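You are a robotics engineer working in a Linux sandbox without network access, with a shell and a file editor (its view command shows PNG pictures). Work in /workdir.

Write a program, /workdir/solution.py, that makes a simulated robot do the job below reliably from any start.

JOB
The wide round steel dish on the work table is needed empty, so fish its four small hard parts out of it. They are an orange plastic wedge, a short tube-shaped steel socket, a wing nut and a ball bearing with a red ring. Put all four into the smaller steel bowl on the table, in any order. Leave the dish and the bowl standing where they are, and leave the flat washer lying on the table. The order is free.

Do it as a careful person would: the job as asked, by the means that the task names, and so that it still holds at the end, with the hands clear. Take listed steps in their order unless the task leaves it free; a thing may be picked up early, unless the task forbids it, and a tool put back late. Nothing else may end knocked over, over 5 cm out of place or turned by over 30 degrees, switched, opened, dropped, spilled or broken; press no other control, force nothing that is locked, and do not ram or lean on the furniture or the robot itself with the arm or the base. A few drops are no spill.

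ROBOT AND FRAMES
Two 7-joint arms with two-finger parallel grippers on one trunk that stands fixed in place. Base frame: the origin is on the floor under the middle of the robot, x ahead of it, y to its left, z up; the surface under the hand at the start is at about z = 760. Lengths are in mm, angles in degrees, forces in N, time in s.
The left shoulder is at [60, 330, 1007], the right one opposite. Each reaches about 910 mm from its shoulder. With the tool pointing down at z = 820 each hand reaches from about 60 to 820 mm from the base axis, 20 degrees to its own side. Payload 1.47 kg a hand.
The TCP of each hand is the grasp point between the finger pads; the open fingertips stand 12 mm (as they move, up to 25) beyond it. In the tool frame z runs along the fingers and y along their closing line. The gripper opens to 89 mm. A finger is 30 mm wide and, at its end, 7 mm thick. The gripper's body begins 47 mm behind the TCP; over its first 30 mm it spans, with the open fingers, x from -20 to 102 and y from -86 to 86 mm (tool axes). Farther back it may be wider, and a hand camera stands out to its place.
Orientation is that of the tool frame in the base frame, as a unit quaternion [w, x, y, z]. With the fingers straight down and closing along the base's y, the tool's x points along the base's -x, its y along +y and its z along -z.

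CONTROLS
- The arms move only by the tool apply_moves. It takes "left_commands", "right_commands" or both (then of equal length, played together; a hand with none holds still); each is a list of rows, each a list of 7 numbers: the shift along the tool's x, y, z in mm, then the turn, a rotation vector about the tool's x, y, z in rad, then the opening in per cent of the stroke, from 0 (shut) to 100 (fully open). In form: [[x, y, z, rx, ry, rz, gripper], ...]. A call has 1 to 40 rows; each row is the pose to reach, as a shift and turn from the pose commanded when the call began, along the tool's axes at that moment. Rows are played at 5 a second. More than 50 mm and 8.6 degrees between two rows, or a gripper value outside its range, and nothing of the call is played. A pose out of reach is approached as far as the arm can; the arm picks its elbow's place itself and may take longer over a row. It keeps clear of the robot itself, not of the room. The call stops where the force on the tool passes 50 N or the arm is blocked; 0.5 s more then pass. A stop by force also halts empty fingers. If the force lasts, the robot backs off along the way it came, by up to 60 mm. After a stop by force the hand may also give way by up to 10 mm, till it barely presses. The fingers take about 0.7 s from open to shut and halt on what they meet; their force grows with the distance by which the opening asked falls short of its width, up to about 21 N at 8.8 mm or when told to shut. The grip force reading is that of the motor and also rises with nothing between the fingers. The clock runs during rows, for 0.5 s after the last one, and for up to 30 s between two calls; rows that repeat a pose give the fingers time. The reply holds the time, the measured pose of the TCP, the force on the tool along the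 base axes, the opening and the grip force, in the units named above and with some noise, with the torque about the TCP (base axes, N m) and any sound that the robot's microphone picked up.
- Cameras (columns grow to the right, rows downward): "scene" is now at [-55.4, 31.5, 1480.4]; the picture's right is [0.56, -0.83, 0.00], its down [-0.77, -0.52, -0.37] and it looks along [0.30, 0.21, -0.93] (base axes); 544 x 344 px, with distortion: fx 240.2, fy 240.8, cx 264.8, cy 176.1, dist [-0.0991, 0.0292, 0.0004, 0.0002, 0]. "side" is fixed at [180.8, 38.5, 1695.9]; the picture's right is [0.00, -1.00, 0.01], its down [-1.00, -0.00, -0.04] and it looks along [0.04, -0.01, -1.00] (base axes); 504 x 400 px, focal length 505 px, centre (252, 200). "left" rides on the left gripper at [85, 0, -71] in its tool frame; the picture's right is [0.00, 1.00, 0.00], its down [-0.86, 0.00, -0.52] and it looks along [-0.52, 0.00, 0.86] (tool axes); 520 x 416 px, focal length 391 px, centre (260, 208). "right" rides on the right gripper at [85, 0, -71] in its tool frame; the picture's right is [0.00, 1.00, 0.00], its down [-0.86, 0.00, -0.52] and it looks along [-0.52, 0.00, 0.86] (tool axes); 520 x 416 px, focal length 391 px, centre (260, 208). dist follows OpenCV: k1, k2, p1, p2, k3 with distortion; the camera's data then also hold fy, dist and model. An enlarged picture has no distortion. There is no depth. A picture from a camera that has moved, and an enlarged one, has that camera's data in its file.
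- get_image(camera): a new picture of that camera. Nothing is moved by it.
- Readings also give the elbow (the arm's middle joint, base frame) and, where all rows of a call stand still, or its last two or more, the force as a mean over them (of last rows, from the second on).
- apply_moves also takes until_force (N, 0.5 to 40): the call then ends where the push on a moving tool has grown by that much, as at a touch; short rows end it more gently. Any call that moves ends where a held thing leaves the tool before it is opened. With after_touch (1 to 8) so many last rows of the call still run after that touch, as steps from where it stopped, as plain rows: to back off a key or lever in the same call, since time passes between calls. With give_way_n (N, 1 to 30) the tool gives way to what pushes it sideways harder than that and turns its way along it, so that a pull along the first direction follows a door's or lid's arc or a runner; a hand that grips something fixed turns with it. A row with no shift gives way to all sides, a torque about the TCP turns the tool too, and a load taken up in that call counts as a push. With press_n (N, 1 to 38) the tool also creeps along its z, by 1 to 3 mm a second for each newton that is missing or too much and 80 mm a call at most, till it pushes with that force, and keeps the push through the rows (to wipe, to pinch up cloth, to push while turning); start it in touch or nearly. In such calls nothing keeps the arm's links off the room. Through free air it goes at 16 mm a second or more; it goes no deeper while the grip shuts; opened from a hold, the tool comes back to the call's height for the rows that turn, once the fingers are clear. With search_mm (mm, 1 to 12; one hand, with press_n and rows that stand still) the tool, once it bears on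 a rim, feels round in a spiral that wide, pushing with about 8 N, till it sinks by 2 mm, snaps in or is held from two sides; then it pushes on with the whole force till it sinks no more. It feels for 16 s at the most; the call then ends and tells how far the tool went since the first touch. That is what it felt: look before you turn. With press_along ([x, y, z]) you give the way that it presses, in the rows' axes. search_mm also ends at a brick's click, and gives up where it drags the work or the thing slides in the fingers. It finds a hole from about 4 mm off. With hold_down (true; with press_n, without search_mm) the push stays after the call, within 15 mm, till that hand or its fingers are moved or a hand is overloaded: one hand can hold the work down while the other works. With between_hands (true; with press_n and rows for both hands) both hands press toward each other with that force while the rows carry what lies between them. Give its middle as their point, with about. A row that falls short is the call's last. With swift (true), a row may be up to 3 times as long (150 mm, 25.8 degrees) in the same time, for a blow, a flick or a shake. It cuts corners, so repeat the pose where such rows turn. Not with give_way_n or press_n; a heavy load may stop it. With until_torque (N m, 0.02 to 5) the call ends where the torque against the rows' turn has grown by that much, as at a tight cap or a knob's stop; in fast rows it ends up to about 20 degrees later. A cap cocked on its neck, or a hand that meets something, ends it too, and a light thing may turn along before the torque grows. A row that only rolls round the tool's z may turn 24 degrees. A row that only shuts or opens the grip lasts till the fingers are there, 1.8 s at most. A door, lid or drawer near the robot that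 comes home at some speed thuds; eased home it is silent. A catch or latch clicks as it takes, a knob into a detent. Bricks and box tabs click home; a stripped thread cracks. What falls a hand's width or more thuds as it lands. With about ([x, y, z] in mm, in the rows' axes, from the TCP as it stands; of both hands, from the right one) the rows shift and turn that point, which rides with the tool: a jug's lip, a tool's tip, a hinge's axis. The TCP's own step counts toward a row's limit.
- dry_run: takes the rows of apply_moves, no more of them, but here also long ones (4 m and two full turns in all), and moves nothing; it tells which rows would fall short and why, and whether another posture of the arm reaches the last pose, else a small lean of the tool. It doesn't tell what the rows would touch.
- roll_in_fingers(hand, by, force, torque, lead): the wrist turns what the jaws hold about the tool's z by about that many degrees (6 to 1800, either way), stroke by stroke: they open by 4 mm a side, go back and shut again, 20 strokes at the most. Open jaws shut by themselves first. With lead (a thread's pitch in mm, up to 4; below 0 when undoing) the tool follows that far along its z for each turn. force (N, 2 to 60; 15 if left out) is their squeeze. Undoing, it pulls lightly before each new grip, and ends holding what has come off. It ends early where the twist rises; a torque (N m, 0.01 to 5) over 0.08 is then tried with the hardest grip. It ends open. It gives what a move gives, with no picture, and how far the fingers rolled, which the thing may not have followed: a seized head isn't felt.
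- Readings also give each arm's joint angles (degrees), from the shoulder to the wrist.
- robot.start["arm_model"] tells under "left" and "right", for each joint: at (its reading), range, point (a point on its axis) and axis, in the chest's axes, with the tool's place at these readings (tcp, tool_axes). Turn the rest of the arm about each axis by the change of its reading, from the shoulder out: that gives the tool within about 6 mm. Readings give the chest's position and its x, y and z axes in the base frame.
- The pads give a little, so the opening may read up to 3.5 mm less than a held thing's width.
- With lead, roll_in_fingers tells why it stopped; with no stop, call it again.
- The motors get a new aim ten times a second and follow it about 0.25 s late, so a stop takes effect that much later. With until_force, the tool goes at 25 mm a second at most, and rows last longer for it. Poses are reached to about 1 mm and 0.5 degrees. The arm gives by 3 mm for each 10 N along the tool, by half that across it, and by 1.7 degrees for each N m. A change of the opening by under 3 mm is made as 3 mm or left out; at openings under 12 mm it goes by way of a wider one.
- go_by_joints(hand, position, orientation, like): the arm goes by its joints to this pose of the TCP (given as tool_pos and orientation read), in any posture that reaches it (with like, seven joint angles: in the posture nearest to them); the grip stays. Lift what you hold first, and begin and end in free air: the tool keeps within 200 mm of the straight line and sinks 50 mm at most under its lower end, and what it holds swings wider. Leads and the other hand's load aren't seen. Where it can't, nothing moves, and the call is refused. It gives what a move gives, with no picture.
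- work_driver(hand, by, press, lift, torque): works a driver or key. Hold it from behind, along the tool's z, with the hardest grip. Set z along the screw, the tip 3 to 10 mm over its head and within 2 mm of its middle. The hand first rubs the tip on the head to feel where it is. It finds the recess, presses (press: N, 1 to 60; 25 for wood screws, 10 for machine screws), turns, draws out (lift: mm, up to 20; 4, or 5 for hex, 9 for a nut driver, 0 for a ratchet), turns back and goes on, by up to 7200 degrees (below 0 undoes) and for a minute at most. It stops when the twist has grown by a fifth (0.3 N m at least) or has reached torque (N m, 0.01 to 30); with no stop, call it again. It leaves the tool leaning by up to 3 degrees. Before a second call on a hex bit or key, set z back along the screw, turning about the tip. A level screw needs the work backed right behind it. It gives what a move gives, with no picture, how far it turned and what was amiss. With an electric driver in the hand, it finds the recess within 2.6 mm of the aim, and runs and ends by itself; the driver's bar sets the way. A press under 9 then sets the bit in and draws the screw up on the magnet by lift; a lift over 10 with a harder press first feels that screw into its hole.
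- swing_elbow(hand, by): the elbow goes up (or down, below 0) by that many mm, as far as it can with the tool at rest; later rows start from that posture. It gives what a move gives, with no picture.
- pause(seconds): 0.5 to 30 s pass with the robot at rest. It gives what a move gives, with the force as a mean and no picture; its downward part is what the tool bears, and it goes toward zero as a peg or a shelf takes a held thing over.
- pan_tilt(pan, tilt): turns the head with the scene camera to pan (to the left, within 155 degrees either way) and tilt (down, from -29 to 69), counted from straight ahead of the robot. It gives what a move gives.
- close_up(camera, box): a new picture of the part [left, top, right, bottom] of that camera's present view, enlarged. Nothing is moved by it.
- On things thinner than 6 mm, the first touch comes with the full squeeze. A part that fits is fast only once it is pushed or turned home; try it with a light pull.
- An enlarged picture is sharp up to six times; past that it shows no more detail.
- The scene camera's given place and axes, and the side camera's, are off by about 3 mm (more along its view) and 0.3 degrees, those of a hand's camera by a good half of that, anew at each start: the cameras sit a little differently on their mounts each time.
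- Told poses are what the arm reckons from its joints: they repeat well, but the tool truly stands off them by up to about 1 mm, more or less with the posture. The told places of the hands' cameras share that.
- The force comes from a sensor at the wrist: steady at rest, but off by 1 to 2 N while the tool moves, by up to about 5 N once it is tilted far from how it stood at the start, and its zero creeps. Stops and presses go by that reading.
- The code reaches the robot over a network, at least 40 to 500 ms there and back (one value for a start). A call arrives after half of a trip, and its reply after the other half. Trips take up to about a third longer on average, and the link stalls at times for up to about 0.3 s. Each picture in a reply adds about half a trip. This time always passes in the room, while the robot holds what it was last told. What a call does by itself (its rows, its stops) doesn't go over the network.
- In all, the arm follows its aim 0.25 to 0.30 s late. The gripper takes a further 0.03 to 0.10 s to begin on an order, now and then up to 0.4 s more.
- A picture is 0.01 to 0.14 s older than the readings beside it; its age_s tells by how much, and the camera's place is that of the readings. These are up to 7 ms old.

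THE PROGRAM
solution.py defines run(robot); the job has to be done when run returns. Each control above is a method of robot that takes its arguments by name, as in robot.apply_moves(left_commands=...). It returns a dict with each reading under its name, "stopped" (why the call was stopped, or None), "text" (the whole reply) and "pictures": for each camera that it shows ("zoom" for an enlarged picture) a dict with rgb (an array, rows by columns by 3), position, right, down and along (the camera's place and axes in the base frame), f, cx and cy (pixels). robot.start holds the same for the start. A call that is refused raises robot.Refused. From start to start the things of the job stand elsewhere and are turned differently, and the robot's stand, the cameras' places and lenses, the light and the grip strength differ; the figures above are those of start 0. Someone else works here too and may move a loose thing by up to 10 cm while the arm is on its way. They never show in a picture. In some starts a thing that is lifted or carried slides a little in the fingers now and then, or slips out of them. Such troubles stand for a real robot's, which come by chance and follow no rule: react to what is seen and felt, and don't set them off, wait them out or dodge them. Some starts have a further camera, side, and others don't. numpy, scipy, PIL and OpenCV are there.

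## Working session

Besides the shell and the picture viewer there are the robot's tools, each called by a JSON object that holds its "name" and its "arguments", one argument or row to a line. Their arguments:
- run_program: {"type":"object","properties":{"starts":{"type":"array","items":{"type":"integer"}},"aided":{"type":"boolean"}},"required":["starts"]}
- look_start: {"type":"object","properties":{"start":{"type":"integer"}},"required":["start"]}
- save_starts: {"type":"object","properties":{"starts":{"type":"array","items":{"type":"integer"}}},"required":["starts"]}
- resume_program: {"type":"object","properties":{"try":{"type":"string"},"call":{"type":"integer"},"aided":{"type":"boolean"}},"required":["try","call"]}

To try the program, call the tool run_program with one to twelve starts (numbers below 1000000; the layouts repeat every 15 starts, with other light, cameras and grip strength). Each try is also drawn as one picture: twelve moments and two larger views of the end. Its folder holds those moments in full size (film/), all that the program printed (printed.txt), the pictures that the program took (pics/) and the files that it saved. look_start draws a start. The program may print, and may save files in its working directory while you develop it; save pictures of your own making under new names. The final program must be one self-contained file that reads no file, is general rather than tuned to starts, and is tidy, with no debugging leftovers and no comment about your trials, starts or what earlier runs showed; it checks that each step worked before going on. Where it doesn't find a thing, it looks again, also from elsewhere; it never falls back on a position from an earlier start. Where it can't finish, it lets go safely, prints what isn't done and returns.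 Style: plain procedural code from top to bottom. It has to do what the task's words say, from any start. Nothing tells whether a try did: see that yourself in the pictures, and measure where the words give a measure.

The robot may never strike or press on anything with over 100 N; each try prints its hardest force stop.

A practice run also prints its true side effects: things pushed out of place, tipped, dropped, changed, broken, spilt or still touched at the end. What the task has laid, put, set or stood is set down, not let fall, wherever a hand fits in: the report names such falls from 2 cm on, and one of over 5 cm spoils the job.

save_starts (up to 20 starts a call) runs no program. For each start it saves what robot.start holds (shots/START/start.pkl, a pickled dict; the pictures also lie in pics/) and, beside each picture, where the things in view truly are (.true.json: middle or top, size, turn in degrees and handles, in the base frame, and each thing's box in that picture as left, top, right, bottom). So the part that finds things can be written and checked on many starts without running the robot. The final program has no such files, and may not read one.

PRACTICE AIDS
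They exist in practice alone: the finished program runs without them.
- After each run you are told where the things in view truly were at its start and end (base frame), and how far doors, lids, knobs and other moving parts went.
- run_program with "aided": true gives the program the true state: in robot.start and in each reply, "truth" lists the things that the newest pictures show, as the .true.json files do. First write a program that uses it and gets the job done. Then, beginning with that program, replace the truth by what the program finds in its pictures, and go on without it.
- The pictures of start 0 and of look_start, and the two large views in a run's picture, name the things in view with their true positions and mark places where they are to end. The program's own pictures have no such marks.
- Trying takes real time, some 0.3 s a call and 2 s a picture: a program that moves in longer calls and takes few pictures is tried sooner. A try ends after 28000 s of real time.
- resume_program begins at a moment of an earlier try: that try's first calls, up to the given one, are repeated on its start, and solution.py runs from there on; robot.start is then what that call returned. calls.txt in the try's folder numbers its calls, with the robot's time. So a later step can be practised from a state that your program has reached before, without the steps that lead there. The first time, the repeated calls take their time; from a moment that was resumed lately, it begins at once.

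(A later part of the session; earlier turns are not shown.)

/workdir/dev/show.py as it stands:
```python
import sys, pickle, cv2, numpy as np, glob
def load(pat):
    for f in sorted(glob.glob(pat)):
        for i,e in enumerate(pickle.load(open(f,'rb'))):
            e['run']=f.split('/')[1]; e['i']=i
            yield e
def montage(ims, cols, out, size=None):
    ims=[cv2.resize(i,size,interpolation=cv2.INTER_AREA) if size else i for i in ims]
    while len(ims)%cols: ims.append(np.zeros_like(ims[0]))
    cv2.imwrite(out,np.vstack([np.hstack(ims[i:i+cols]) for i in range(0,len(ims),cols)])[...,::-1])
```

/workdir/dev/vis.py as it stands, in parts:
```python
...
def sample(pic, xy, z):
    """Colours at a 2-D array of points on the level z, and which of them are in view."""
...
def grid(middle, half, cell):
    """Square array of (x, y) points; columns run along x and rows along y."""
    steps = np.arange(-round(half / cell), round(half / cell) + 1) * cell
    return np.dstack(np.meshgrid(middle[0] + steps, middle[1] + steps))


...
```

```bash
cd /workdir; cat dev/aided2.py; cat dev/collect.py; cat dev/t_edge.py; cat dev/t_shape.py
```

```text
import numpy as np, cv2, pickle
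from scipy.spatial.transform import Rotation as Rot

DOWN = np.diag([-1.0, 1.0, -1.0])

def pose(state, hand):
    w, x, y, z = state[hand + "_orientation"]
    return np.array(state[hand + "_tool_pos"], float), Rot.from_quat([x, y, z, w]).as_matrix()

def tool_axes(yaw, pitch=0.0):
    return Rot.from_euler("z", yaw, degrees=True).as_matrix() @ Rot.from_euler("y", pitch, degrees=True).as_matrix() @ DOWN

def move(robot, state, hand, p, R, grip, step=40.0, hold=0, **kw):
    p0, R0 = pose(state, hand)
    d = R0.T @ (np.array(p, float) - p0)
    r = Rot.from_matrix(R0.T @ R).as_rotvec()
    n = int(max(1, np.ceil(np.linalg.norm(d) / step), np.ceil(np.degrees(np.linalg.norm(r)) / 8.0)))
    rows = [[*map(float, d * k / n), *map(float, r * k / n), float(grip)] for k in range(1, n + 1)]
    rows += [rows[-1]] * hold
    return robot.apply_moves(**{hand + "_commands": rows}, **kw)

def reach(gap):
    return float(np.interp(gap, [0, 8, 16, 25, 36, 49, 62, 89], [24.4, 25, 25.5, 25.3, 24.4, 23, 20.5, 12.2]))

def quat(R):
    x, y, z, w = Rot.from_matrix(R).as_quat()
    return [float(w), float(x), float(y), float(z)]

def proj(pic, P):
    d = np.asarray(P, float) - pic["position"]
    return np.array([pic["cx"] + pic["f"] * (d @ pic["right"]) / (d @ pic["along"]), pic["cy"] + pic["f"] * (d @ pic["down"]) / (d @ pic["along"])])

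def run(robot):
    S = {"s": robot.start}
    T = {}
    LOG = []
    def note(tag, r):
        if "right_tool_pos" in r: S["s"] = r
        for t in r.get("truth", []):
            if "size" not in t: continue
            o = T.get(t["name"])
            if o and t["name"] != S.get("held") and (np.linalg.norm(np.subtract(o["centre"], t["centre"])) > 5):
                print("  MOVED", tag, t["name"], o["centre"], "->", t["centre"], t["yaw"], t["tilt"], "tcp", S["s"][hand + "_tool_pos"], S["s"]["clock"])
            T[t["name"]] = t
        if r.get("stopped") and "as was asked" not in r["stopped"]: print("  STOP", tag, r["stopped"], r[hand + "_tool_pos"], r["clock"])
        for k in r:
            if "sound" in k or "hear" in k or "reach" in k or "micro" in k: print("  NOTE", tag, k, r[k])
        if r.get("pictures"): LOG.append(dict(tag=tag, pictures=r["pictures"], truth=dict(T), state={k: v for k, v in S["s"].items() if k not in ("pictures", "truth")}, hand=hand))
        return r
    hand = "right"
    note("start", robot.start)
    C = lambda n: np.array(T[n]["centre"])
    if "sorting dish" not in T:
        T["sorting dish"] = dict(centre=list(C("wing nut") + [28, -26, 0]))
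    far = lambda y: max(abs(np.hypot(C(n)[0] - 60, C(n)[1] - y) - 450) for n in ("sorting dish", "magnetic parts bowl"))
    hand = "right" if far(-330) < far(330) else "left"
    other = "left" if hand == "right" else "right"
    side = -1 if hand == "right" else 1
    def go(tag, p, R, g, **kw):
        return note(tag, move(robot, S["s"], hand, p, R, g, **kw))
    def byj(h, p, yaw, pitch):
        sd = -1 if h == "right" else 1
        j1 = -sd * np.degrees(np.arctan2(p[1] - sd * 330, p[0] - 60))
        note("joints", robot.go_by_joints(hand=h, position=[float(v) for v in p], orientation=quat(tool_axes(yaw, pitch)), like=[float(j1), 0, 0, 110, 0, 70, float(j1 - 180 + sd * yaw)]))
    byj(other, [330, -side * 470, 1100], -side * 90, 0)
    byj(hand, [400, side * 200, 1080], side * 90, 0)
    print(hand, S["s"]["clock"], S["s"][hand + "_joint angles"], S["s"][other + "_joint angles"])
    def look(tag, xy, h=1040, zoom=1.5):
        R = tool_axes(side * 90, 25)
        go(tag, np.array([xy[0], xy[1], h]) - R @ [85, 0, -71], R, 100)
        r = note(tag, robot.get_image(camera=hand))
        u, v = proj(r["pictures"][hand], [xy[0], xy[1], 780])
        w, hh = 260 / zoom, 208 / zoom
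        v = max(v, hh)
        note(tag + "_zoom", robot.close_up(camera=hand, box=[int(u - w), int(v - hh), int(u + w), int(v + hh)]))
    # name, width, tip height, offset along pad, spot angle, spot radius
    plan = [("ball bearing", 42, 3, 6), ("wing nut", 12.4, 3, 0), ("socket", 17, 20, 0), ("printed wedge", 16, 1, 0)]
    fold = lambda yaw: side * ((side * yaw - 20) % 180 + 20)
    u0 = None
    for name, width, tip, shift in plan:
        for attempt in range(3):
            look("dish", C("sorting dish"), zoom=2)
            c = C(name)
            yaw = fold(45 if name in ("ball bearing",) else -45 if name == "socket" else T[name]["yaw"])
            R = tool_axes(yaw)
            g = (width + 11) / 0.888
            q = c - shift * R[:, 0]
            go("hover", [q[0], q[1], 815 + reach(width)], R, g, hold=2)
            note("hover", robot.get_image(camera=hand))
            if np.linalg.norm(C(name) - c) > 3: continue
            foot = T[name]["foot_top_z"][0]
            z = foot + (tip if T[name]["tilt"] < 20 else 2) + reach(width)
            r = go("down", [q[0], q[1], z], R, g, step=5, until_force=4)
            S["held"] = name
            r = go("shut", [q[0], q[1], z], R, 0, hold=1)
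            gap0 = r[hand + "_finger_gap"]
            zc = z - foot + 812
            r = go("lift", [q[0], q[1], zc], R, 0, step=15)
            b = C("magnetic parts bowl")
            if name == "ball bearing": u0 = side * 110.0
            ang, rad, dyaw = {"ball bearing": (180, 7, 0), "wing nut": (30, 20, 90), "socket": (-55, 25, 0), "printed wedge": (180, 13, 0)}[name]
            R2 = tool_axes(u0 if name == "ball bearing" else fold(u0 + ang + dyaw))
            if not r["stopped"]:
                r = go("carry", [b[0], b[1], zc], R2, 0, step=25)
            note("carry", robot.get_image(camera=hand))
            p, Rn = pose(r, hand)
            slid = Rn.T @ (C(name) - p) - R.T @ (c - [q[0], q[1], z])
            if np.linalg.norm(slid) > 2.5 or abs(gap0 - r[hand + "_finger_gap"]) > 0.5: print("   SLID", name, gap0, r[hand + "_finger_gap"], np.round(slid, 1), T[name]["yaw"], T[name]["tilt"])
            b = C("magnetic parts bowl")
            o = b[:2] + rad * np.array([np.cos(np.radians(u0 + ang)), np.sin(np.radians(u0 + ang))])
            if not r["stopped"] and r[hand + "_finger_gap"] > 5:
                r = go("over", [o[0], o[1], zc], R2, 0)
            if r["stopped"] or r[hand + "_finger_gap"] < 5:
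                S["held"] = None
                print("   LOST", name, gap0, r[hand + "_finger_gap"], r[hand + "_tool_pos"])
                note("lost", robot.pause(seconds=2))
                look("lost", r[hand + "_tool_pos"], zoom=2)
                print("   lost at", T[name]["centre"], T[name]["yaw"], T[name]["tilt"])
                if np.linalg.norm(C(name)[:2] - b[:2]) < 40: break
                continue
            r = go("set", [o[0], o[1], z - foot + 769], R2, 0, step=4, until_force=2)
            p = r[hand + "_tool_pos"]
            go("open", p, R2, (width + 5) / 0.888, hold=1)
            go("up", [p[0], p[1], 860], R2, (width + 5) / 0.888, step=15)
            S["held"] = None
            print(name, gap0, "set at", round(p[2] - z + foot - 771, 1), end="; ")
            T.pop(name)
            break
    look("bowl", C("magnetic parts bowl"), zoom=3)
    print({n[0]: (list(map(int, C(n[0]) - C("magnetic parts bowl"))), T[n[0]]["tilt"]) for n in plan if n[0] in T}, S["s"][hand + "_joint angles"])
    look("dish", C("sorting dish"), zoom=2)
    pickle.dump(LOG, open("log.pkl", "wb"))
import numpy as np, cv2, pickle
from scipy.spatial.transform import Rotation as Rot

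DOWN = np.diag([-1.0, 1.0, -1.0])

def pose(state, hand):
    w, x, y, z = state[hand + "_orientation"]
    return np.array(state[hand + "_tool_pos"], float), Rot.from_quat([x, y, z, w]).as_matrix()

def tool_axes(yaw, pitch=0.0):
    return Rot.from_euler("z", yaw, degrees=True).as_matrix() @ Rot.from_euler("y", pitch, degrees=True).as_matrix() @ DOWN

def move(robot, state, hand, p, R, grip, step=40.0, hold=0, **kw):
    p0, R0 = pose(state, hand)
    d = R0.T @ (np.array(p, float) - p0)
    r = Rot.from_matrix(R0.T @ R).as_rotvec()
    n = int(max(1, np.ceil(np.linalg.norm(d) / step), np.ceil(np.degrees(np.linalg.norm(r)) / 8.0)))
    rows = [[*map(float, d * k / n), *map(float, r * k / n), float(grip)] for k in range(1, n + 1)]
    rows += [rows[-1]] * hold
    return robot.apply_moves(**{hand + "_commands": rows}, **kw)

def reach(gap):
    return float(np.interp(gap, [0, 8, 16, 25, 36, 49, 62, 89], [24.4, 25, 25.5, 25.3, 24.4, 23, 20.5, 12.2]))

def quat(R):
    x, y, z, w = Rot.from_matrix(R).as_quat()
    return [float(w), float(x), float(y), float(z)]

def proj(pic, P):
    d = np.asarray(P, float) - pic["position"]
    return np.array([pic["cx"] + pic["f"] * (d @ pic["right"]) / (d @ pic["along"]), pic["cy"] + pic["f"] * (d @ pic["down"]) / (d @ pic["along"])])

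def run(robot):
    S = {"s": robot.start}
    T = {}
    LOG = []
    def note(tag, r):
        if "right_tool_pos" in r: S["s"] = r
        for t in r.get("truth", []):
            if "size" not in t: continue
            o = T.get(t["name"])
            if o and t["name"] != S.get("held") and (np.linalg.norm(np.subtract(o["centre"], t["centre"])) > 5):
                0 and print("  MOVED", tag, t["name"], o["centre"], "->", t["centre"], t["yaw"], t["tilt"], "tcp", S["s"][hand + "_tool_pos"], S["s"]["clock"])
            T[t["name"]] = t
        if r.get("stopped") and "as was asked" not in r["stopped"]: print("  STOP", tag, r["stopped"], r[hand + "_tool_pos"], r["clock"])
        for k in r:
            if "sound" in k or "hear" in k or "reach" in k or "micro" in k: print("  NOTE", tag, k, r[k])
        if r.get("pictures"): LOG.append(dict(tag=tag, pictures=r["pictures"], truth=dict(T), state={k: v for k, v in S["s"].items() if k not in ("pictures", "truth")}, hand=hand))
        return r
    hand = "right"
    note("start", robot.start)
    C = lambda n: np.array(T[n]["centre"])
    if "sorting dish" not in T:
        T["sorting dish"] = dict(centre=list(C("wing nut") + [28, -26, 0]))
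    far = lambda y: max(abs(np.hypot(C(n)[0] - 60, C(n)[1] - y) - 450) for n in ("sorting dish", "magnetic parts bowl"))
    hand = "right" if far(-330) < far(330) else "left"
    other = "left" if hand == "right" else "right"
    side = -1 if hand == "right" else 1
    def go(tag, p, R, g, **kw):
        return note(tag, move(robot, S["s"], hand, p, R, g, **kw))
    def byj(h, p, yaw, pitch):
        sd = -1 if h == "right" else 1
        j1 = -sd * np.degrees(np.arctan2(p[1] - sd * 330, p[0] - 60))
        note("joints", robot.go_by_joints(hand=h, position=[float(v) for v in p], orientation=quat(tool_axes(yaw, pitch)), like=[float(j1), 0, 0, 110, 0, 70, float(j1 - 180 + sd * yaw)]))
    byj(other, [330, -side * 470, 1100], -side * 90, 0)
    byj(hand, [400, side * 200, 1080], side * 90, 0)
    print(hand, S["s"]["clock"], S["s"][hand + "_joint angles"], S["s"][other + "_joint angles"])
    def look(tag, xy, h=1040, zoom=1.5):
        R = tool_axes(side * 90, 25)
        go(tag, np.array([xy[0], xy[1], h]) - R @ [85, 0, -71], R, 100)
        r = note(tag, robot.get_image(camera=hand))
        u, v = proj(r["pictures"][hand], [xy[0], xy[1], 780])
        w, hh = 260 / zoom, 208 / zoom
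        v = max(v, hh)
        note(tag + "_zoom", robot.close_up(camera=hand, box=[int(u - w), int(v - hh), int(u + w), int(v + hh)]))

    rng = np.random.default_rng(int(abs(robot.start["left_tool_pos"][0]) * 10))
    fold = lambda yaw: side * ((side * yaw - 20) % 180 + 20)
    names = ["ball bearing", "wing nut", "socket", "printed wedge"]
    W = {"ball bearing": 42, "wing nut": 20, "socket": 19, "printed wedge": 16}
    def pick(name):
        c = C(name); t = T[name]
        yaw = t["yaw"]
        if name == "socket" and t["tilt"] > 45: yaw += 90
        if name == "ball bearing" or (name == "socket" and t["tilt"] < 45):
            d = c - C("sorting dish"); yaw = np.degrees(np.arctan2(d[1], d[0]))
        R = tool_axes(fold(yaw)); w = W[name]; g = (w + 10) / 0.888
        go("hover", [c[0], c[1], 815 + reach(w)], R, g, hold=1)
        note("hover", robot.get_image(camera=hand))
        z = t["foot_top_z"][0] + 2 + reach(w)
        r = go("down", [c[0], c[1], z], R, g, step=5, until_force=3)
        r = go("shut", r[hand + "_tool_pos"], R, 0, hold=1)
        print(name[:9], t["tilt"], r[hand + "_finger_gap"], round(r[hand + "_tool_pos"][2] - z, 1), end="; ")
        go("lift", [c[0], c[1], 850], R, 0, step=20)
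        return w
    def drop(name, xy, w, z):
        R = tool_axes(side * rng.uniform(50, 150), rng.uniform(0, 35) if name != "ball bearing" else rng.uniform(0, 15))
        go("carry", [xy[0], xy[1], z], R, 0)
        go("open", [xy[0], xy[1], z], R, (w + 20) / 0.888, hold=3)
        go("up", [xy[0], xy[1], 900], R, 100)
    for rnd in range(3):
        d = C("sorting dish")[:2]; b = C("magnetic parts bowl")[:2]
        used = []
        for name in names:
            for k in range(500):
                if rnd == 1:
                    xy = d + rng.uniform(-38, 38, 2)
                    if all(np.linalg.norm(xy - u) > 35 - k / 20 for u in used): break
                else:
                    xy = d + (b - d) * rng.uniform(0, 1.1) + rng.uniform(-110, 110, 2)
                    if 290 < xy[0] < 450 and np.linalg.norm(xy - d) > 112 and np.linalg.norm(xy - b) > 85 and all(np.linalg.norm(xy - u) > 60 for u in used): break
            used.append(xy)
            w = pick(name)
            drop(name, xy, w, 842 if rnd == 1 else 830)
        if rnd == 1:
            look("dish", d, zoom=2)
            for name in names[1:3]: look("part:" + name, C(name), zoom=3)
        else:
            look("table", (d + b) / 2, zoom=2)
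            for name in names: look("part:" + name, C(name) + rng.uniform(-8, 8, 3), zoom=3)
        print()
    pickle.dump(LOG, open("log.pkl", "wb"))
import sys; sys.path.insert(0,'dev')
from show import *; from vis import *
ims=[]
def emap(pic,c,z,half):
    xy=grid(c,half,0.4); col,seen=sample(pic,xy,z)
    g=np.log(col+25)
    band=cv2.GaussianBlur(g,(0,0),1.0)-cv2.GaussianBlur(g,(0,0),4.0)
    gx=cv2.Sobel(band,-1,1,0)/8; gy=cv2.Sobel(band,-1,0,1)/8
    m=np.sqrt((gx**2+gy**2).mean(2))
    print('%.4f'%np.median(m),end=' ')
    return col,m
seen=set()
for e in load('runs/00[56]*/log.pkl'):
    if e['tag']=='dish_zoom' and e['run'] not in seen and e['run'] in('005_start10','005_start2','005_start6','005_start9','006_start11','006_start14','006_start12','006_start16'):
        seen.add(e['run'])
        col,m=emap(e['pictures']['zoom'],e['truth']['sorting dish']['centre'],779,70)
        ims.append(np.uint8(np.clip(m/0.03*255,0,255))[...,None].repeat(3,2))
    if e['tag'] in('part:printed wedge_zoom','part:wing nut_zoom') and e['run'] in ('006_start11','006_start14') and (e['run'],e['tag']) not in seen:
        seen.add((e['run'],e['tag']))
        col,m=emap(e['pictures']['zoom'],e['truth'][e['tag'][5:-5]]['centre'],768,70)
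        ims.append(np.uint8(np.clip(m/0.03*255,0,255))[...,None].repeat(3,2))
montage(ims,4,'view/g.png')
import sys; sys.path.insert(0,'dev')
from show import *; from vis import *
ims=[]; cnt={}
for e in load('runs/00[56]*/log.pkl'):
    if not e['tag'].endswith('zoom'): continue
    if e['tag'].startswith('part'): names=[e['tag'][5:-5]]
    elif e['run']=='005_start10' and e['i']<3: names=['socket','ball bearing']
    else: continue
    for n in names:
        t=e['truth'][n]; key=(n,t['tilt'])
        cnt[key]=cnt.get(key,0)+1
        if cnt[key]>(2 if key==('wing nut',114) else 1): continue
        if key==('ball bearing',0) and 0: continue
        a=np.radians(t['yaw']); Rm=np.array([[np.cos(a),-np.sin(a)],[np.sin(a),np.cos(a)]])
        xy=grid((0,0),24,0.125)@Rm.T+t['centre'][:2]
        z=t['centre'][2]+(14 if key==('socket',0) else 6 if 'bear' in n else 0)
        col,_=sample(e['pictures']['zoom'],xy,z); im=np.uint8(col)
        for k in range(-20,21,5):
            for j in range(-20,21,5): cv2.circle(im,(192+k*8,192+j*8),1,(0,255,0) if k or j else (255,0,0),-1)
        cv2.putText(im,str(key),(3,14),0,0.5,(0,255,255),1); ims.append(im)
print(cnt)
montage(ims,4,'view/g.png')
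```

```bash
cd /workdir; cat > dev/t_view.py <<'E'
import sys; sys.path.insert(0,'dev')
from show import *
from collections import Counter
es=list(load('runs/00[456]*/log.pkl'))
print(Counter(e['tag'] for e in es))
ims=[e['pictures']['zoom']['rgb'] for e in es if e['tag']=='dish_zoom' and e['run'].startswith('006')]
print(len(ims), ims[0].shape)
montage(ims[:6],3,'view/g.png')
e=[e for e in es if e['tag']=='dish_zoom'][0]
print({k:v for k,v in e['pictures']['zoom'].items() if k!='rgb'})
print(e['truth'])
E
python dev/t_view.py; python dev/t_shape.py; cp view/g.png view/shape.png; python dev/t_view.py >/dev/null
```

```text
Counter({'hover': 132, 'dish': 78, 'carry': 59, 'dish_zoom': 50, 'bowl': 20, 'start': 18, 'part:wing nut': 18, 'part:wing nut_zoom': 18, 'part:socket': 18, 'part:socket_zoom': 18, 'lost': 15, 'table': 12, 'table_zoom': 12, 'part:ball bearing': 12, 'part:ball bearing_zoom': 12, 'part:printed wedge': 12, 'part:printed wedge_zoom': 12, 'bowl_zoom': 8, 'lost_zoom': 3})
6 (416, 520, 3)
{'position': array([ 369.5,   99.1, 1038.9]), 'right': array([-1.0e+00, -4.0e-04,  4.2e-03]), 'down': array([-0.    ,  0.9943,  0.1067]), 'along': array([-0.0043,  0.1066, -0.9943]), 'f': 781.4, 'cx': 266.0, 'cy': 294.0, 'age_s': 0.043}
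{'printed wedge': {'name': 'printed wedge', 'centre': [344.0, 72.0, 775.0], 'size': [26.0, 16.0, 9.0], 'yaw': -90.0, 'tilt': 0, 'foot_top_z': [771.0, 780.0]}, 'magnetic parts bowl': {'name': 'magnetic parts bowl', 'centre': [361.0, 290.0, 777.0], 'size': [94.0, 92.0, 35.0], 'yaw': -105.0, 'tilt': 0, 'foot_top_z': [760.0, 795.0]}, 'socket': {'name': 'socket', 'centre': [398.0, 71.0, 785.0], 'size': [19.0, 18.0, 28.0], 'yaw': -90.0, 'tilt': 0, 'foot_top_z': [771.0, 799.0]}, 'wing nut': {'name': 'wing nut', 'centre': [342.0, 125.0, 781.0], 'size': [38.0, 12.0, 19.0], 'yaw': -90.0, 'tilt': 0, 'foot_top_z': [771.0, 790.0]}, 'ball bearing': {'name': 'ball bearing', 'centre': [394.0, 125.0, 777.0], 'size': [42.0, 42.0, 12.0], 'yaw': -90.0, 'tilt': 0, 'foot_top_z': [771.0, 783.0]}, 'sorting dish': {'name': 'sorting dish', 'centre': [370.0, 99.0, 781.0], 'size': [150.0, 146.0, 43.0], 'yaw': -90.0, 'tilt': 0, 'foot_top_z': [760.0, 803.0]}, 'motor plug': {'name': 'motor plug', 'centre': [611.0, 90.0, 768.0], 'size': [15.0, 15.0, 42.0], 'yaw': -90.0, 'tilt': 90, 'foot_top_z': [760.0, 775.0]}, 'washer': {'name': 'washer', 'centre': [330.0, -121.0, 761.0], 'size': [24.0, 24.0, 3.0], 'yaw': -90.0, 'tilt': 0, 'foot_top_z': [760.0, 763.0]}, 'kitchen scale': {'name': 'kitchen scale', 'centre': [600.0, 270.0, 769.0], 'size': [170.0, 220.0, 18.0], 'yaw': -90.0, 'tilt': 0, 'foot_top_z': [760.0, 778.0]}, 'wire brush': {'name': 'wire brush', 'centre': [700.0, 138.0, 780.0], 'size': [266.0, 30.0, 40.0], 'yaw': 0.0, 'tilt': 0, 'foot_top_z': [760.0, 800.0], 'handles': [[624.0, 138.0, 793.0]]}, 'wooden test cylinder': {'name': 'wooden test cylinder', 'centre': [680.0, -255.0, 815.0], 'size': [72.0, 72.0, 110.0], 'yaw': -90.0, 'tilt': 0, 'foot_top_z': [760.0, 870.0]}, 'steel base plate': {'name': 'steel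 base plate', 'centre': [523.0, -522.0, 766.0], 'size': [200.0, 130.0, 12.0], 'yaw': -90.0, 'tilt': 0, 'foot_top_z': [760.0, 772.0]}, 'claw driver': {'name': 'claw driver', 'centre': [540.0, -330.0, 788.0], 'size': [170.0, 110.0, 56.0], 'yaw': -90.0, 'tilt': 0, 'foot_top_z': [760.0, 816.0]}}
{('socket', 0): 1, ('ball bearing', 0): 13, ('wing nut', 0): 5, ('socket', 90): 18, ('printed wedge', 0): 9, ('wing nut', 114): 7, ('wing nut', 90): 5, ('printed wedge', 156): 3, ('wing nut', 180): 1}
```

View /workdir/view/g.png

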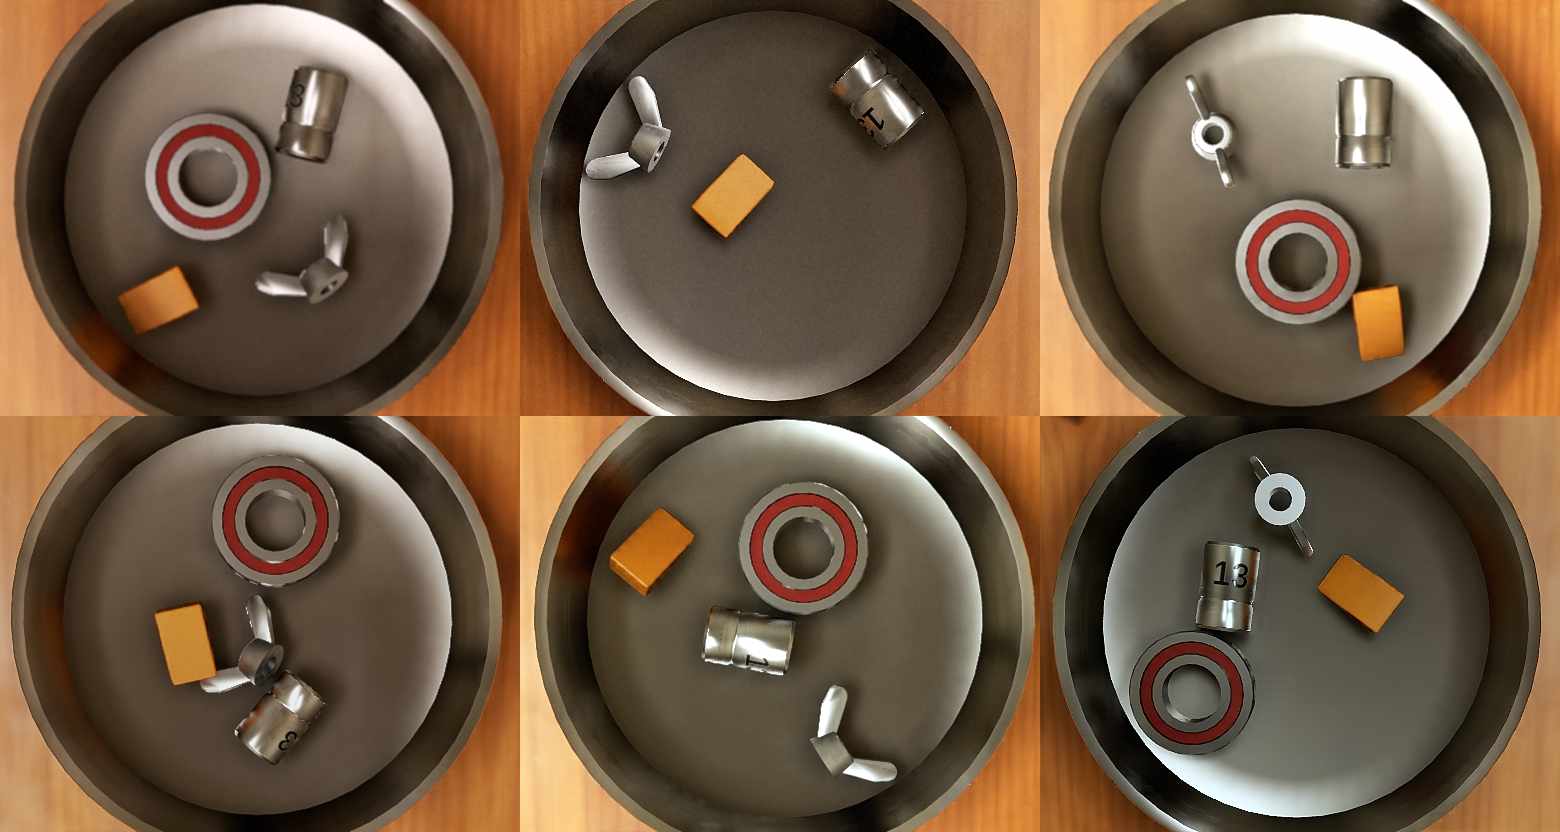

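View /workdir/view/shape.png

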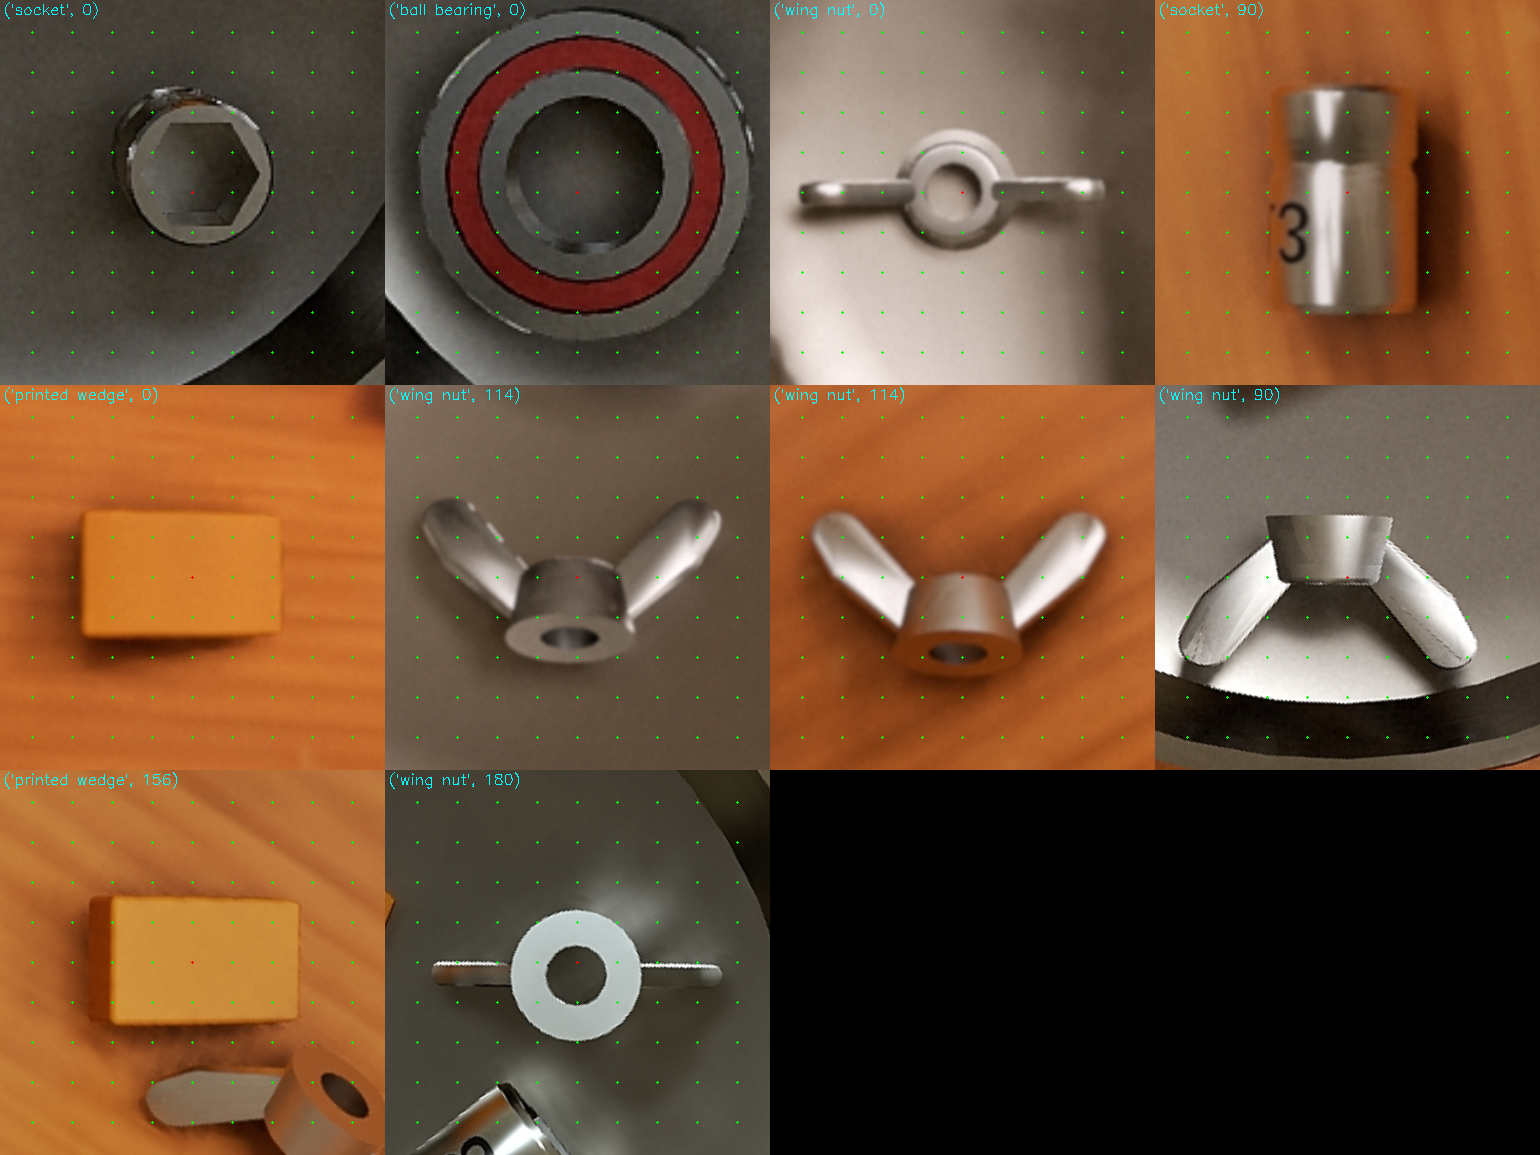

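```bash
cd /workdir; cat > dev/parts.py <<'E'
import cv2, numpy as np
from vis import *
CELL = 0.5

def circle(radius, corners=24, squash=1.0, y=0.0):
    a = np.arange(corners) * 2 * np.pi / corners
    return np.column_stack([radius * np.cos(a), y + squash * radius * np.sin(a)])

def box(length, width, x=0.0):
    return np.array([[-1, -1], [1, -1], [1, 1], [-1, 1]]) * [length / 2, width / 2] + [x, 0]

WING = np.array([[7, -5.5], [16.5, 3], [18.7, 7], [17.5, 9.5], [14.5, 9.7], [6, 1]])
HUB = np.array([[-8, -9], [8, -9], [6.3, 0.5], [-6.3, 0.5]])
SHAPES = {
    "bearing flat": dict(part="ball bearing", period=10, lines=[(circle(r), 12) for r in (21, 17.3, 13.3, 10)]),
    "socket standing": dict(part="socket", period=60, lines=[(circle(9), 28), (circle(7.5, 6), 28)]),
    "socket lying": dict(part="socket", period=180, lines=[(box(28, 18.3), 9)]),
    "nut upright": dict(part="wing nut", period=180, lines=[(circle(3.5), 9), (circle(6.5), 9), (box(13, 3.2, 12.5), 14), (box(13, 3.2, -12.5), 14)]),
    "nut inverted": dict(part="wing nut", period=180, lines=[(circle(3.7), 19), (circle(8), 19), (box(10, 3.2, 13.5), 9), (box(10, 3.2, -13.5), 9)]),
    "nut lying": dict(part="wing nut", period=360, lines=[(HUB, 7), (WING, 5), (WING * [-1, 1], 5)]),
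    "wedge flat": dict(part="printed wedge", period=180, lines=[(box(24.5, 15.6), 5)]),
    "washer": dict(part="washer", period=10, lines=[(circle(12), 3), (circle(6.5), 3)]),
}

def turn(yaw):
    c, s = np.cos(np.radians(yaw)), np.sin(np.radians(yaw))
    return np.array([[c, -s], [s, c]])

def edge_points(shape):
    out = []
    for corners, height in shape["lines"]:
        loop = np.vstack([corners, corners[:1]])
        sides = np.diff(loop, axis=0)
        run = np.append(0, np.cumsum(np.linalg.norm(sides, axis=1)))
        for s in np.arange(0.7, run[-1], 1.5):
            k = np.searchsorted(run, s) - 1
            out.append([np.interp(s, run, loop[:, 0]), np.interp(s, run, loop[:, 1]), height, np.degrees(np.arctan2(sides[k, 1], sides[k, 0])) + 90])
    return np.array(out)

EPS = [0.02, 1.0, 3.0]
def edge_field(pic, xy, z):
    colour, seen = sample(pic, xy, z)
    level = np.log(colour + 25)
    band = cv2.GaussianBlur(level, (0, 0), EPS[1]) - cv2.GaussianBlur(level, (0, 0), EPS[2])
    gradient = (cv2.Sobel(band, -1, 1, 0) + 1j * cv2.Sobel(band, -1, 0, 1)) / 8
    power = (np.abs(gradient) ** 2).mean(axis=2)
    field = (gradient ** 2).mean(axis=2) / (power + EPS[0] ** 2) * seen
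    return [np.float32((field * np.exp(-2j * np.radians(a))).real) for a in range(0, 180, 15)]

def match(pic, middle, half, floor, shapes=SHAPES):
    pad = int(24 / CELL)
    xy = grid(middle, half + 24, CELL)
    size = len(xy) - 2 * pad
    fields = {}
    maps = {}
    for key, shape in shapes.items():
        points = edge_points(shape)
        for h in set(points[:, 2]) - set(fields):
            fields[h] = edge_field(pic, xy, floor + h)
        best = np.full((size, size), -1, np.float32); yaws = np.zeros((size, size), np.float32)
        for yaw in range(0, shape["period"], 5):
            total = np.zeros((size, size), np.float32)
            cells = np.rint(points[:, :2] @ turn(yaw).T / CELL).astype(int) + pad
            for (col, row), (h, normal) in zip(cells, points[:, 2:]):
                total += fields[h][round((normal + yaw) / 15) % 12][row:row + size, col:col + size]
            total /= len(points)
            yaws[total > best] = yaw
            best = np.maximum(best, total)
        maps[key] = best, yaws
    return xy[pad:-pad, pad:-pad], maps
E
cat > dev/t_match.py <<'E'
import sys,time; sys.path.insert(0,'dev')
from show import *; from parts import *
import parts
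if len(sys.argv)>1: parts.EPS[:]=map(float,sys.argv[1:4])
def key_of(t):
    n=t['name']; tl=t['tilt']
    if n=='ball bearing': return 'bearing flat' if tl<10 or tl>170 else 'bearing tilt'
    if n=='socket': return 'socket standing' if tl<20 or tl>160 else 'socket lying'
    if n=='wing nut': return 'nut upright' if tl<25 else 'nut inverted' if tl>155 else 'nut lying'
    if n=='washer': return 'washer'
    return 'wedge flat'
from collections import defaultdict
T=defaultdict(list); F=defaultdict(list); N=0; t0=time.time()
for e in load('runs/00[56]*/log.pkl'):
    if not(e['tag'].startswith('part') and e['tag'].endswith('zoom') or e['tag'] in('dish_zoom','table_zoom')): continue
    if e['tag']=='dish_zoom' and e['run'].startswith('005') and e['i']>9: continue
    pic=e['pictures']['zoom']; tr=e['truth']; d=np.array(tr['sorting dish']['centre'][:2])
    mid=pic['position'][:2]
    indish=np.linalg.norm(mid-d)<70
    half=58 if not e['tag'].startswith('part') else 35
    xy,maps=match(pic,mid,half,771 if indish else 760); N+=1
    where='dish' if indish else 'table'
    ok=(np.linalg.norm(xy-d,axis=2)<60) if indish else (np.linalg.norm(xy-d,axis=2)>70)&(np.linalg.norm(xy-tr['magnetic parts bowl']['centre'][:2],axis=2)>45)
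    free=ok.copy()
    for n in('ball bearing','socket','wing nut','printed wedge','washer'):
        if n not in tr: continue
        dist=np.linalg.norm(xy-tr[n]['centre'][:2],axis=2)
        free&=dist>(22 if n=='ball bearing' else 14)
        near=(dist<6)&ok
        if dist.min()>0.5 or not near.any(): continue
        k=key_of(tr[n])
        if k not in maps: print(k,e['run'],e['i']); continue
        s=maps[k][0][near].max()
        rival=max((maps[j][0][dist<12].max(),j) for j in maps if j!=k)
        T[where,k].append((s,rival[0],rival[1],e['run'],e['i']))
    for k in maps: F[where,k].append(maps[k][0][free].max())
print(N,(time.time()-t0)/N)
for k in sorted(F):
    v=T.get(k,[]); 
    print(k,'n',len(v),'true',np.round(np.percentile([x[0] for x in v],[0,25,50,100]),2) if v else '', 'free max %.2f'%max(F[k]), 'least margin',[(round(float(x[0]-x[1]),2),)+x[2:] for x in sorted(v,key=lambda x:x[0]-x[1])[:2]])
E
python dev/t_match.py
```

```text
95 0.2755871722572728
('dish', 'bearing flat') n 18 true [0.65 0.78 0.81 0.94] free max 0.25 least margin [(-0.04, 'washer', '006_start16', 24), (0.04, 'socket standing', '006_start11', 38)]
('dish', 'nut inverted') n 3 true [0.64 0.66 0.68 0.72] free max 0.27 least margin [(-0.03, 'socket standing', '006_start16', 20), (0.02, 'socket standing', '006_start16', 24)]
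('dish', 'nut lying') n 15 true [0.42 0.48 0.58 0.75] free max 0.41 least margin [(-0.04, 'wedge flat', '006_start14', 20), (-0.0, 'wedge flat', '006_start14', 24)]
('dish', 'nut upright') n 20 true [0.47 0.57 0.59 0.68] free max 0.33 least margin [(0.01, 'nut inverted', '006_start11', 10), (0.01, 'socket standing', '006_start13', 22)]
('dish', 'socket lying') n 18 true [0.42 0.53 0.57 0.72] free max 0.42 least margin [(-0.05, 'wedge flat', '006_start12', 20), (0.04, 'wedge flat', '006_start12', 36)]
('dish', 'socket standing') n 17 true [0.66 0.7  0.74 0.83] free max 0.31 least margin [(0.19, 'washer', '005_start6', 6), (0.19, 'washer', '005_start5', 2)]
('dish', 'washer') n 0 true  free max 0.28 least margin []
('dish', 'wedge flat') n 33 true [0.77 0.83 0.87 0.9 ] free max 0.44 least margin [(0.15, 'socket lying', '006_start16', 22), (0.16, 'socket lying', '006_start15', 20)]
('table', 'bearing flat') n 16 true [0.7  0.88 0.91 0.94] free max 0.21 least margin [(-0.1, 'socket standing', '006_start14', 30), (0.01, 'socket standing', '006_start16', 32)]
('table', 'nut inverted') n 0 true  free max 0.25 least margin []
('table', 'nut lying') n 7 true [0.51 0.55 0.58 0.62] free max 0.35 least margin [(0.14, 'nut upright', '006_start15', 10), (0.17, 'wedge flat', '006_start16', 10)]
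('table', 'nut upright') n 3 true [0.59 0.6  0.61 0.71] free max 0.36 least margin [(0.07, 'nut inverted', '006_start12', 10), (0.09, 'nut inverted', '006_start13', 10)]
('table', 'socket lying') n 13 true [0.54 0.62 0.68 0.72] free max 0.40 least margin [(0.12, 'wedge flat', '006_start14', 12), (0.15, 'wedge flat', '006_start12', 12)]
('table', 'socket standing') n 0 true  free max 0.26 least margin []
('table', 'washer') n 0 true  free max 0.23 least margin []
('table', 'wedge flat') n 10 true [0.54 0.7  0.73 0.76] free max 0.38 least margin [(0.08, 'socket lying', '006_start16', 38), (0.19, 'socket lying', '006_start14', 10)]
```

```bash
cd /workdir; for a in "0.01 1.0 3.0" "0.01 1.4 3.5" "0.006 1.4 3.5"; do echo == $a; python dev/t_match.py $a | grep -v washer\'\) | cut -c1-150; done
```

```text
== 0.01 1.0 3.0
95 0.28637819541128057
('dish', 'bearing flat') n 18 true [0.68 0.84 0.86 0.95] free max 0.28 least margin [(-0.11, 'washer', '006_start16', 24), (0.0, 'washer', '006_start1
('dish', 'nut inverted') n 3 true [0.66 0.69 0.71 0.75] free max 0.32 least margin [(-0.08, 'socket standing', '006_start16', 20), (-0.02, 'socket sta
('dish', 'nut lying') n 15 true [0.44 0.52 0.6  0.79] free max 0.43 least margin [(-0.03, 'wedge flat', '006_start14', 20), (-0.0, 'wedge flat', '006_
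('dish', 'nut upright') n 20 true [0.51 0.6  0.62 0.7 ] free max 0.37 least margin [(-0.06, 'socket standing', '006_start13', 22), (-0.01, 'nut invert
('dish', 'socket lying') n 18 true [0.48 0.57 0.62 0.75] free max 0.45 least margin [(-0.01, 'wedge flat', '006_start12', 20), (0.06, 'wedge flat', '0
('dish', 'socket standing') n 17 true [0.72 0.74 0.79 0.86] free max 0.36 least margin [(0.11, 'washer', '005_start5', 6), (0.11, 'washer', '005_start
('dish', 'wedge flat') n 33 true [0.82 0.87 0.9  0.93] free max 0.48 least margin [(0.06, 'socket lying', '006_start16', 22), (0.1, 'socket lying', '0
('table', 'bearing flat') n 16 true [0.72 0.92 0.94 0.96] free max 0.26 least margin [(-0.13, 'socket standing', '006_start14', 30), (0.02, 'socket st
('table', 'nut inverted') n 0 true  free max 0.32 least margin []
('table', 'nut lying') n 7 true [0.53 0.58 0.63 0.66] free max 0.41 least margin [(0.14, 'nut upright', '006_start15', 10), (0.16, 'wedge flat', '006_
('table', 'nut upright') n 3 true [0.61 0.62 0.64 0.74] free max 0.39 least margin [(0.06, 'nut inverted', '006_start12', 10), (0.08, 'nut inverted', 
('table', 'socket lying') n 13 true [0.63 0.72 0.74 0.8 ] free max 0.48 least margin [(0.12, 'wedge flat', '006_start14', 12), (0.16, 'wedge flat', '0
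('table', 'socket standing') n 0 true  free max 0.31 least margin []
('table', 'wedge flat') n 10 true [0.59 0.79 0.8  0.83] free max 0.48 least margin [(0.05, 'socket lying', '006_start16', 38), (0.18, 'socket lying', 
== 0.01 1.4 3.5
95 0.30039583256370145
('dish', 'bearing flat') n 18 true [0.67 0.84 0.86 0.96] free max 0.29 least margin [(-0.12, 'washer', '006_start16', 24), (0.02, 'socket standing', '
('dish', 'nut inverted') n 3 true [0.67 0.69 0.7  0.76] free max 0.34 least margin [(-0.04, 'socket standing', '006_start16', 20), (-0.02, 'socket sta
('dish', 'nut lying') n 15 true [0.45 0.49 0.56 0.72] free max 0.43 least margin [(-0.01, 'wedge flat', '006_start14', 20), (-0.01, 'socket lying', '0
('dish', 'nut upright') n 20 true [0.53 0.6  0.63 0.69] free max 0.40 least margin [(-0.05, 'socket standing', '006_start13', 22), (0.01, 'nut inverte
('dish', 'socket lying') n 18 true [0.5  0.56 0.6  0.73] free max 0.44 least margin [(-0.0, 'wedge flat', '006_start12', 20), (0.05, 'wedge flat', '00
('dish', 'socket standing') n 17 true [0.7  0.74 0.79 0.87] free max 0.37 least margin [(0.07, 'washer', '005_start6', 6), (0.12, 'washer', '005_start
('dish', 'wedge flat') n 33 true [0.81 0.86 0.9  0.92] free max 0.50 least margin [(0.08, 'socket lying', '006_start16', 22), (0.1, 'socket lying', '0
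('table', 'bearing flat') n 16 true [0.74 0.94 0.95 0.97] free max 0.26 least margin [(-0.11, 'socket standing', '006_start14', 30), (0.03, 'socket st
('table', 'nut inverted') n 0 true  free max 0.31 least margin []
('table', 'nut lying') n 7 true [0.55 0.58 0.59 0.64] free max 0.38 least margin [(0.17, 'nut upright', '006_start14', 10), (0.17, 'wedge flat', '006_
('table', 'nut upright') n 3 true [0.63 0.66 0.68 0.73] free max 0.39 least margin [(0.11, 'nut inverted', '006_start12', 10), (0.15, 'nut inverted', 
('table', 'socket lying') n 13 true [0.64 0.7  0.72 0.77] free max 0.46 least margin [(0.1, 'wedge flat', '006_start14', 12), (0.12, 'wedge flat', '00
('table', 'socket standing') n 0 true  free max 0.32 least margin []
('table', 'wedge flat') n 10 true [0.59 0.78 0.78 0.8 ] free max 0.46 least margin [(0.07, 'socket lying', '006_start16', 38), (0.12, 'socket lying', 
== 0.006 1.4 3.5
95 0.2866178136122854
('dish', 'bearing flat') n 18 true [0.68 0.87 0.89 0.96] free max 0.32 least margin [(-0.15, 'washer', '006_start16', 24), (-0.03, 'washer', '006_star
('dish', 'nut inverted') n 3 true [0.68 0.7  0.72 0.77] free max 0.37 least margin [(-0.06, 'socket standing', '006_start16', 20), (-0.04, 'socket sta
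('dish', 'nut lying') n 15 true [0.47 0.51 0.58 0.74] free max 0.46 least margin [(-0.03, 'wedge flat', '006_start14', 20), (-0.01, 'socket lying', '0
('dish', 'nut upright') n 20 true [0.55 0.62 0.64 0.71] free max 0.43 least margin [(-0.07, 'socket standing', '006_start13', 22), (0.01, 'socket stan
('dish', 'socket lying') n 18 true [0.54 0.59 0.63 0.75] free max 0.47 least margin [(0.02, 'wedge flat', '006_start12', 20), (0.05, 'wedge flat', '00
('dish', 'socket standing') n 17 true [0.71 0.76 0.81 0.88] free max 0.43 least margin [(0.03, 'washer', '005_start6', 6), (0.06, 'washer', '005_start
('dish', 'wedge flat') n 33 true [0.82 0.87 0.91 0.93] free max 0.52 least margin [(0.05, 'socket lying', '006_start16', 22), (0.07, 'socket lying', '
('table', 'bearing flat') n 16 true [0.75 0.95 0.96 0.97] free max 0.29 least margin [(-0.12, 'socket standing', '006_start14', 30), (0.04, 'socket st
('table', 'nut inverted') n 0 true  free max 0.37 least margin []
('table', 'nut lying') n 7 true [0.56 0.59 0.6  0.65] free max 0.40 least margin [(0.15, 'wedge flat', '006_start14', 10), (0.16, 'wedge flat', '006_s
('table', 'nut upright') n 3 true [0.64 0.67 0.7  0.74] free max 0.43 least margin [(0.1, 'nut inverted', '006_start12', 10), (0.14, 'nut inverted', '
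('table', 'socket lying') n 13 true [0.67 0.74 0.75 0.8 ] free max 0.56 least margin [(0.09, 'wedge flat', '006_start14', 12), (0.12, 'wedge flat', '0
('table', 'socket standing') n 0 true  free max 0.36 least margin []
('table', 'wedge flat') n 10 true [0.62 0.82 0.82 0.84] free max 0.54 least margin [(0.05, 'socket lying', '006_start16', 38), (0.1, 'socket lying', '
```

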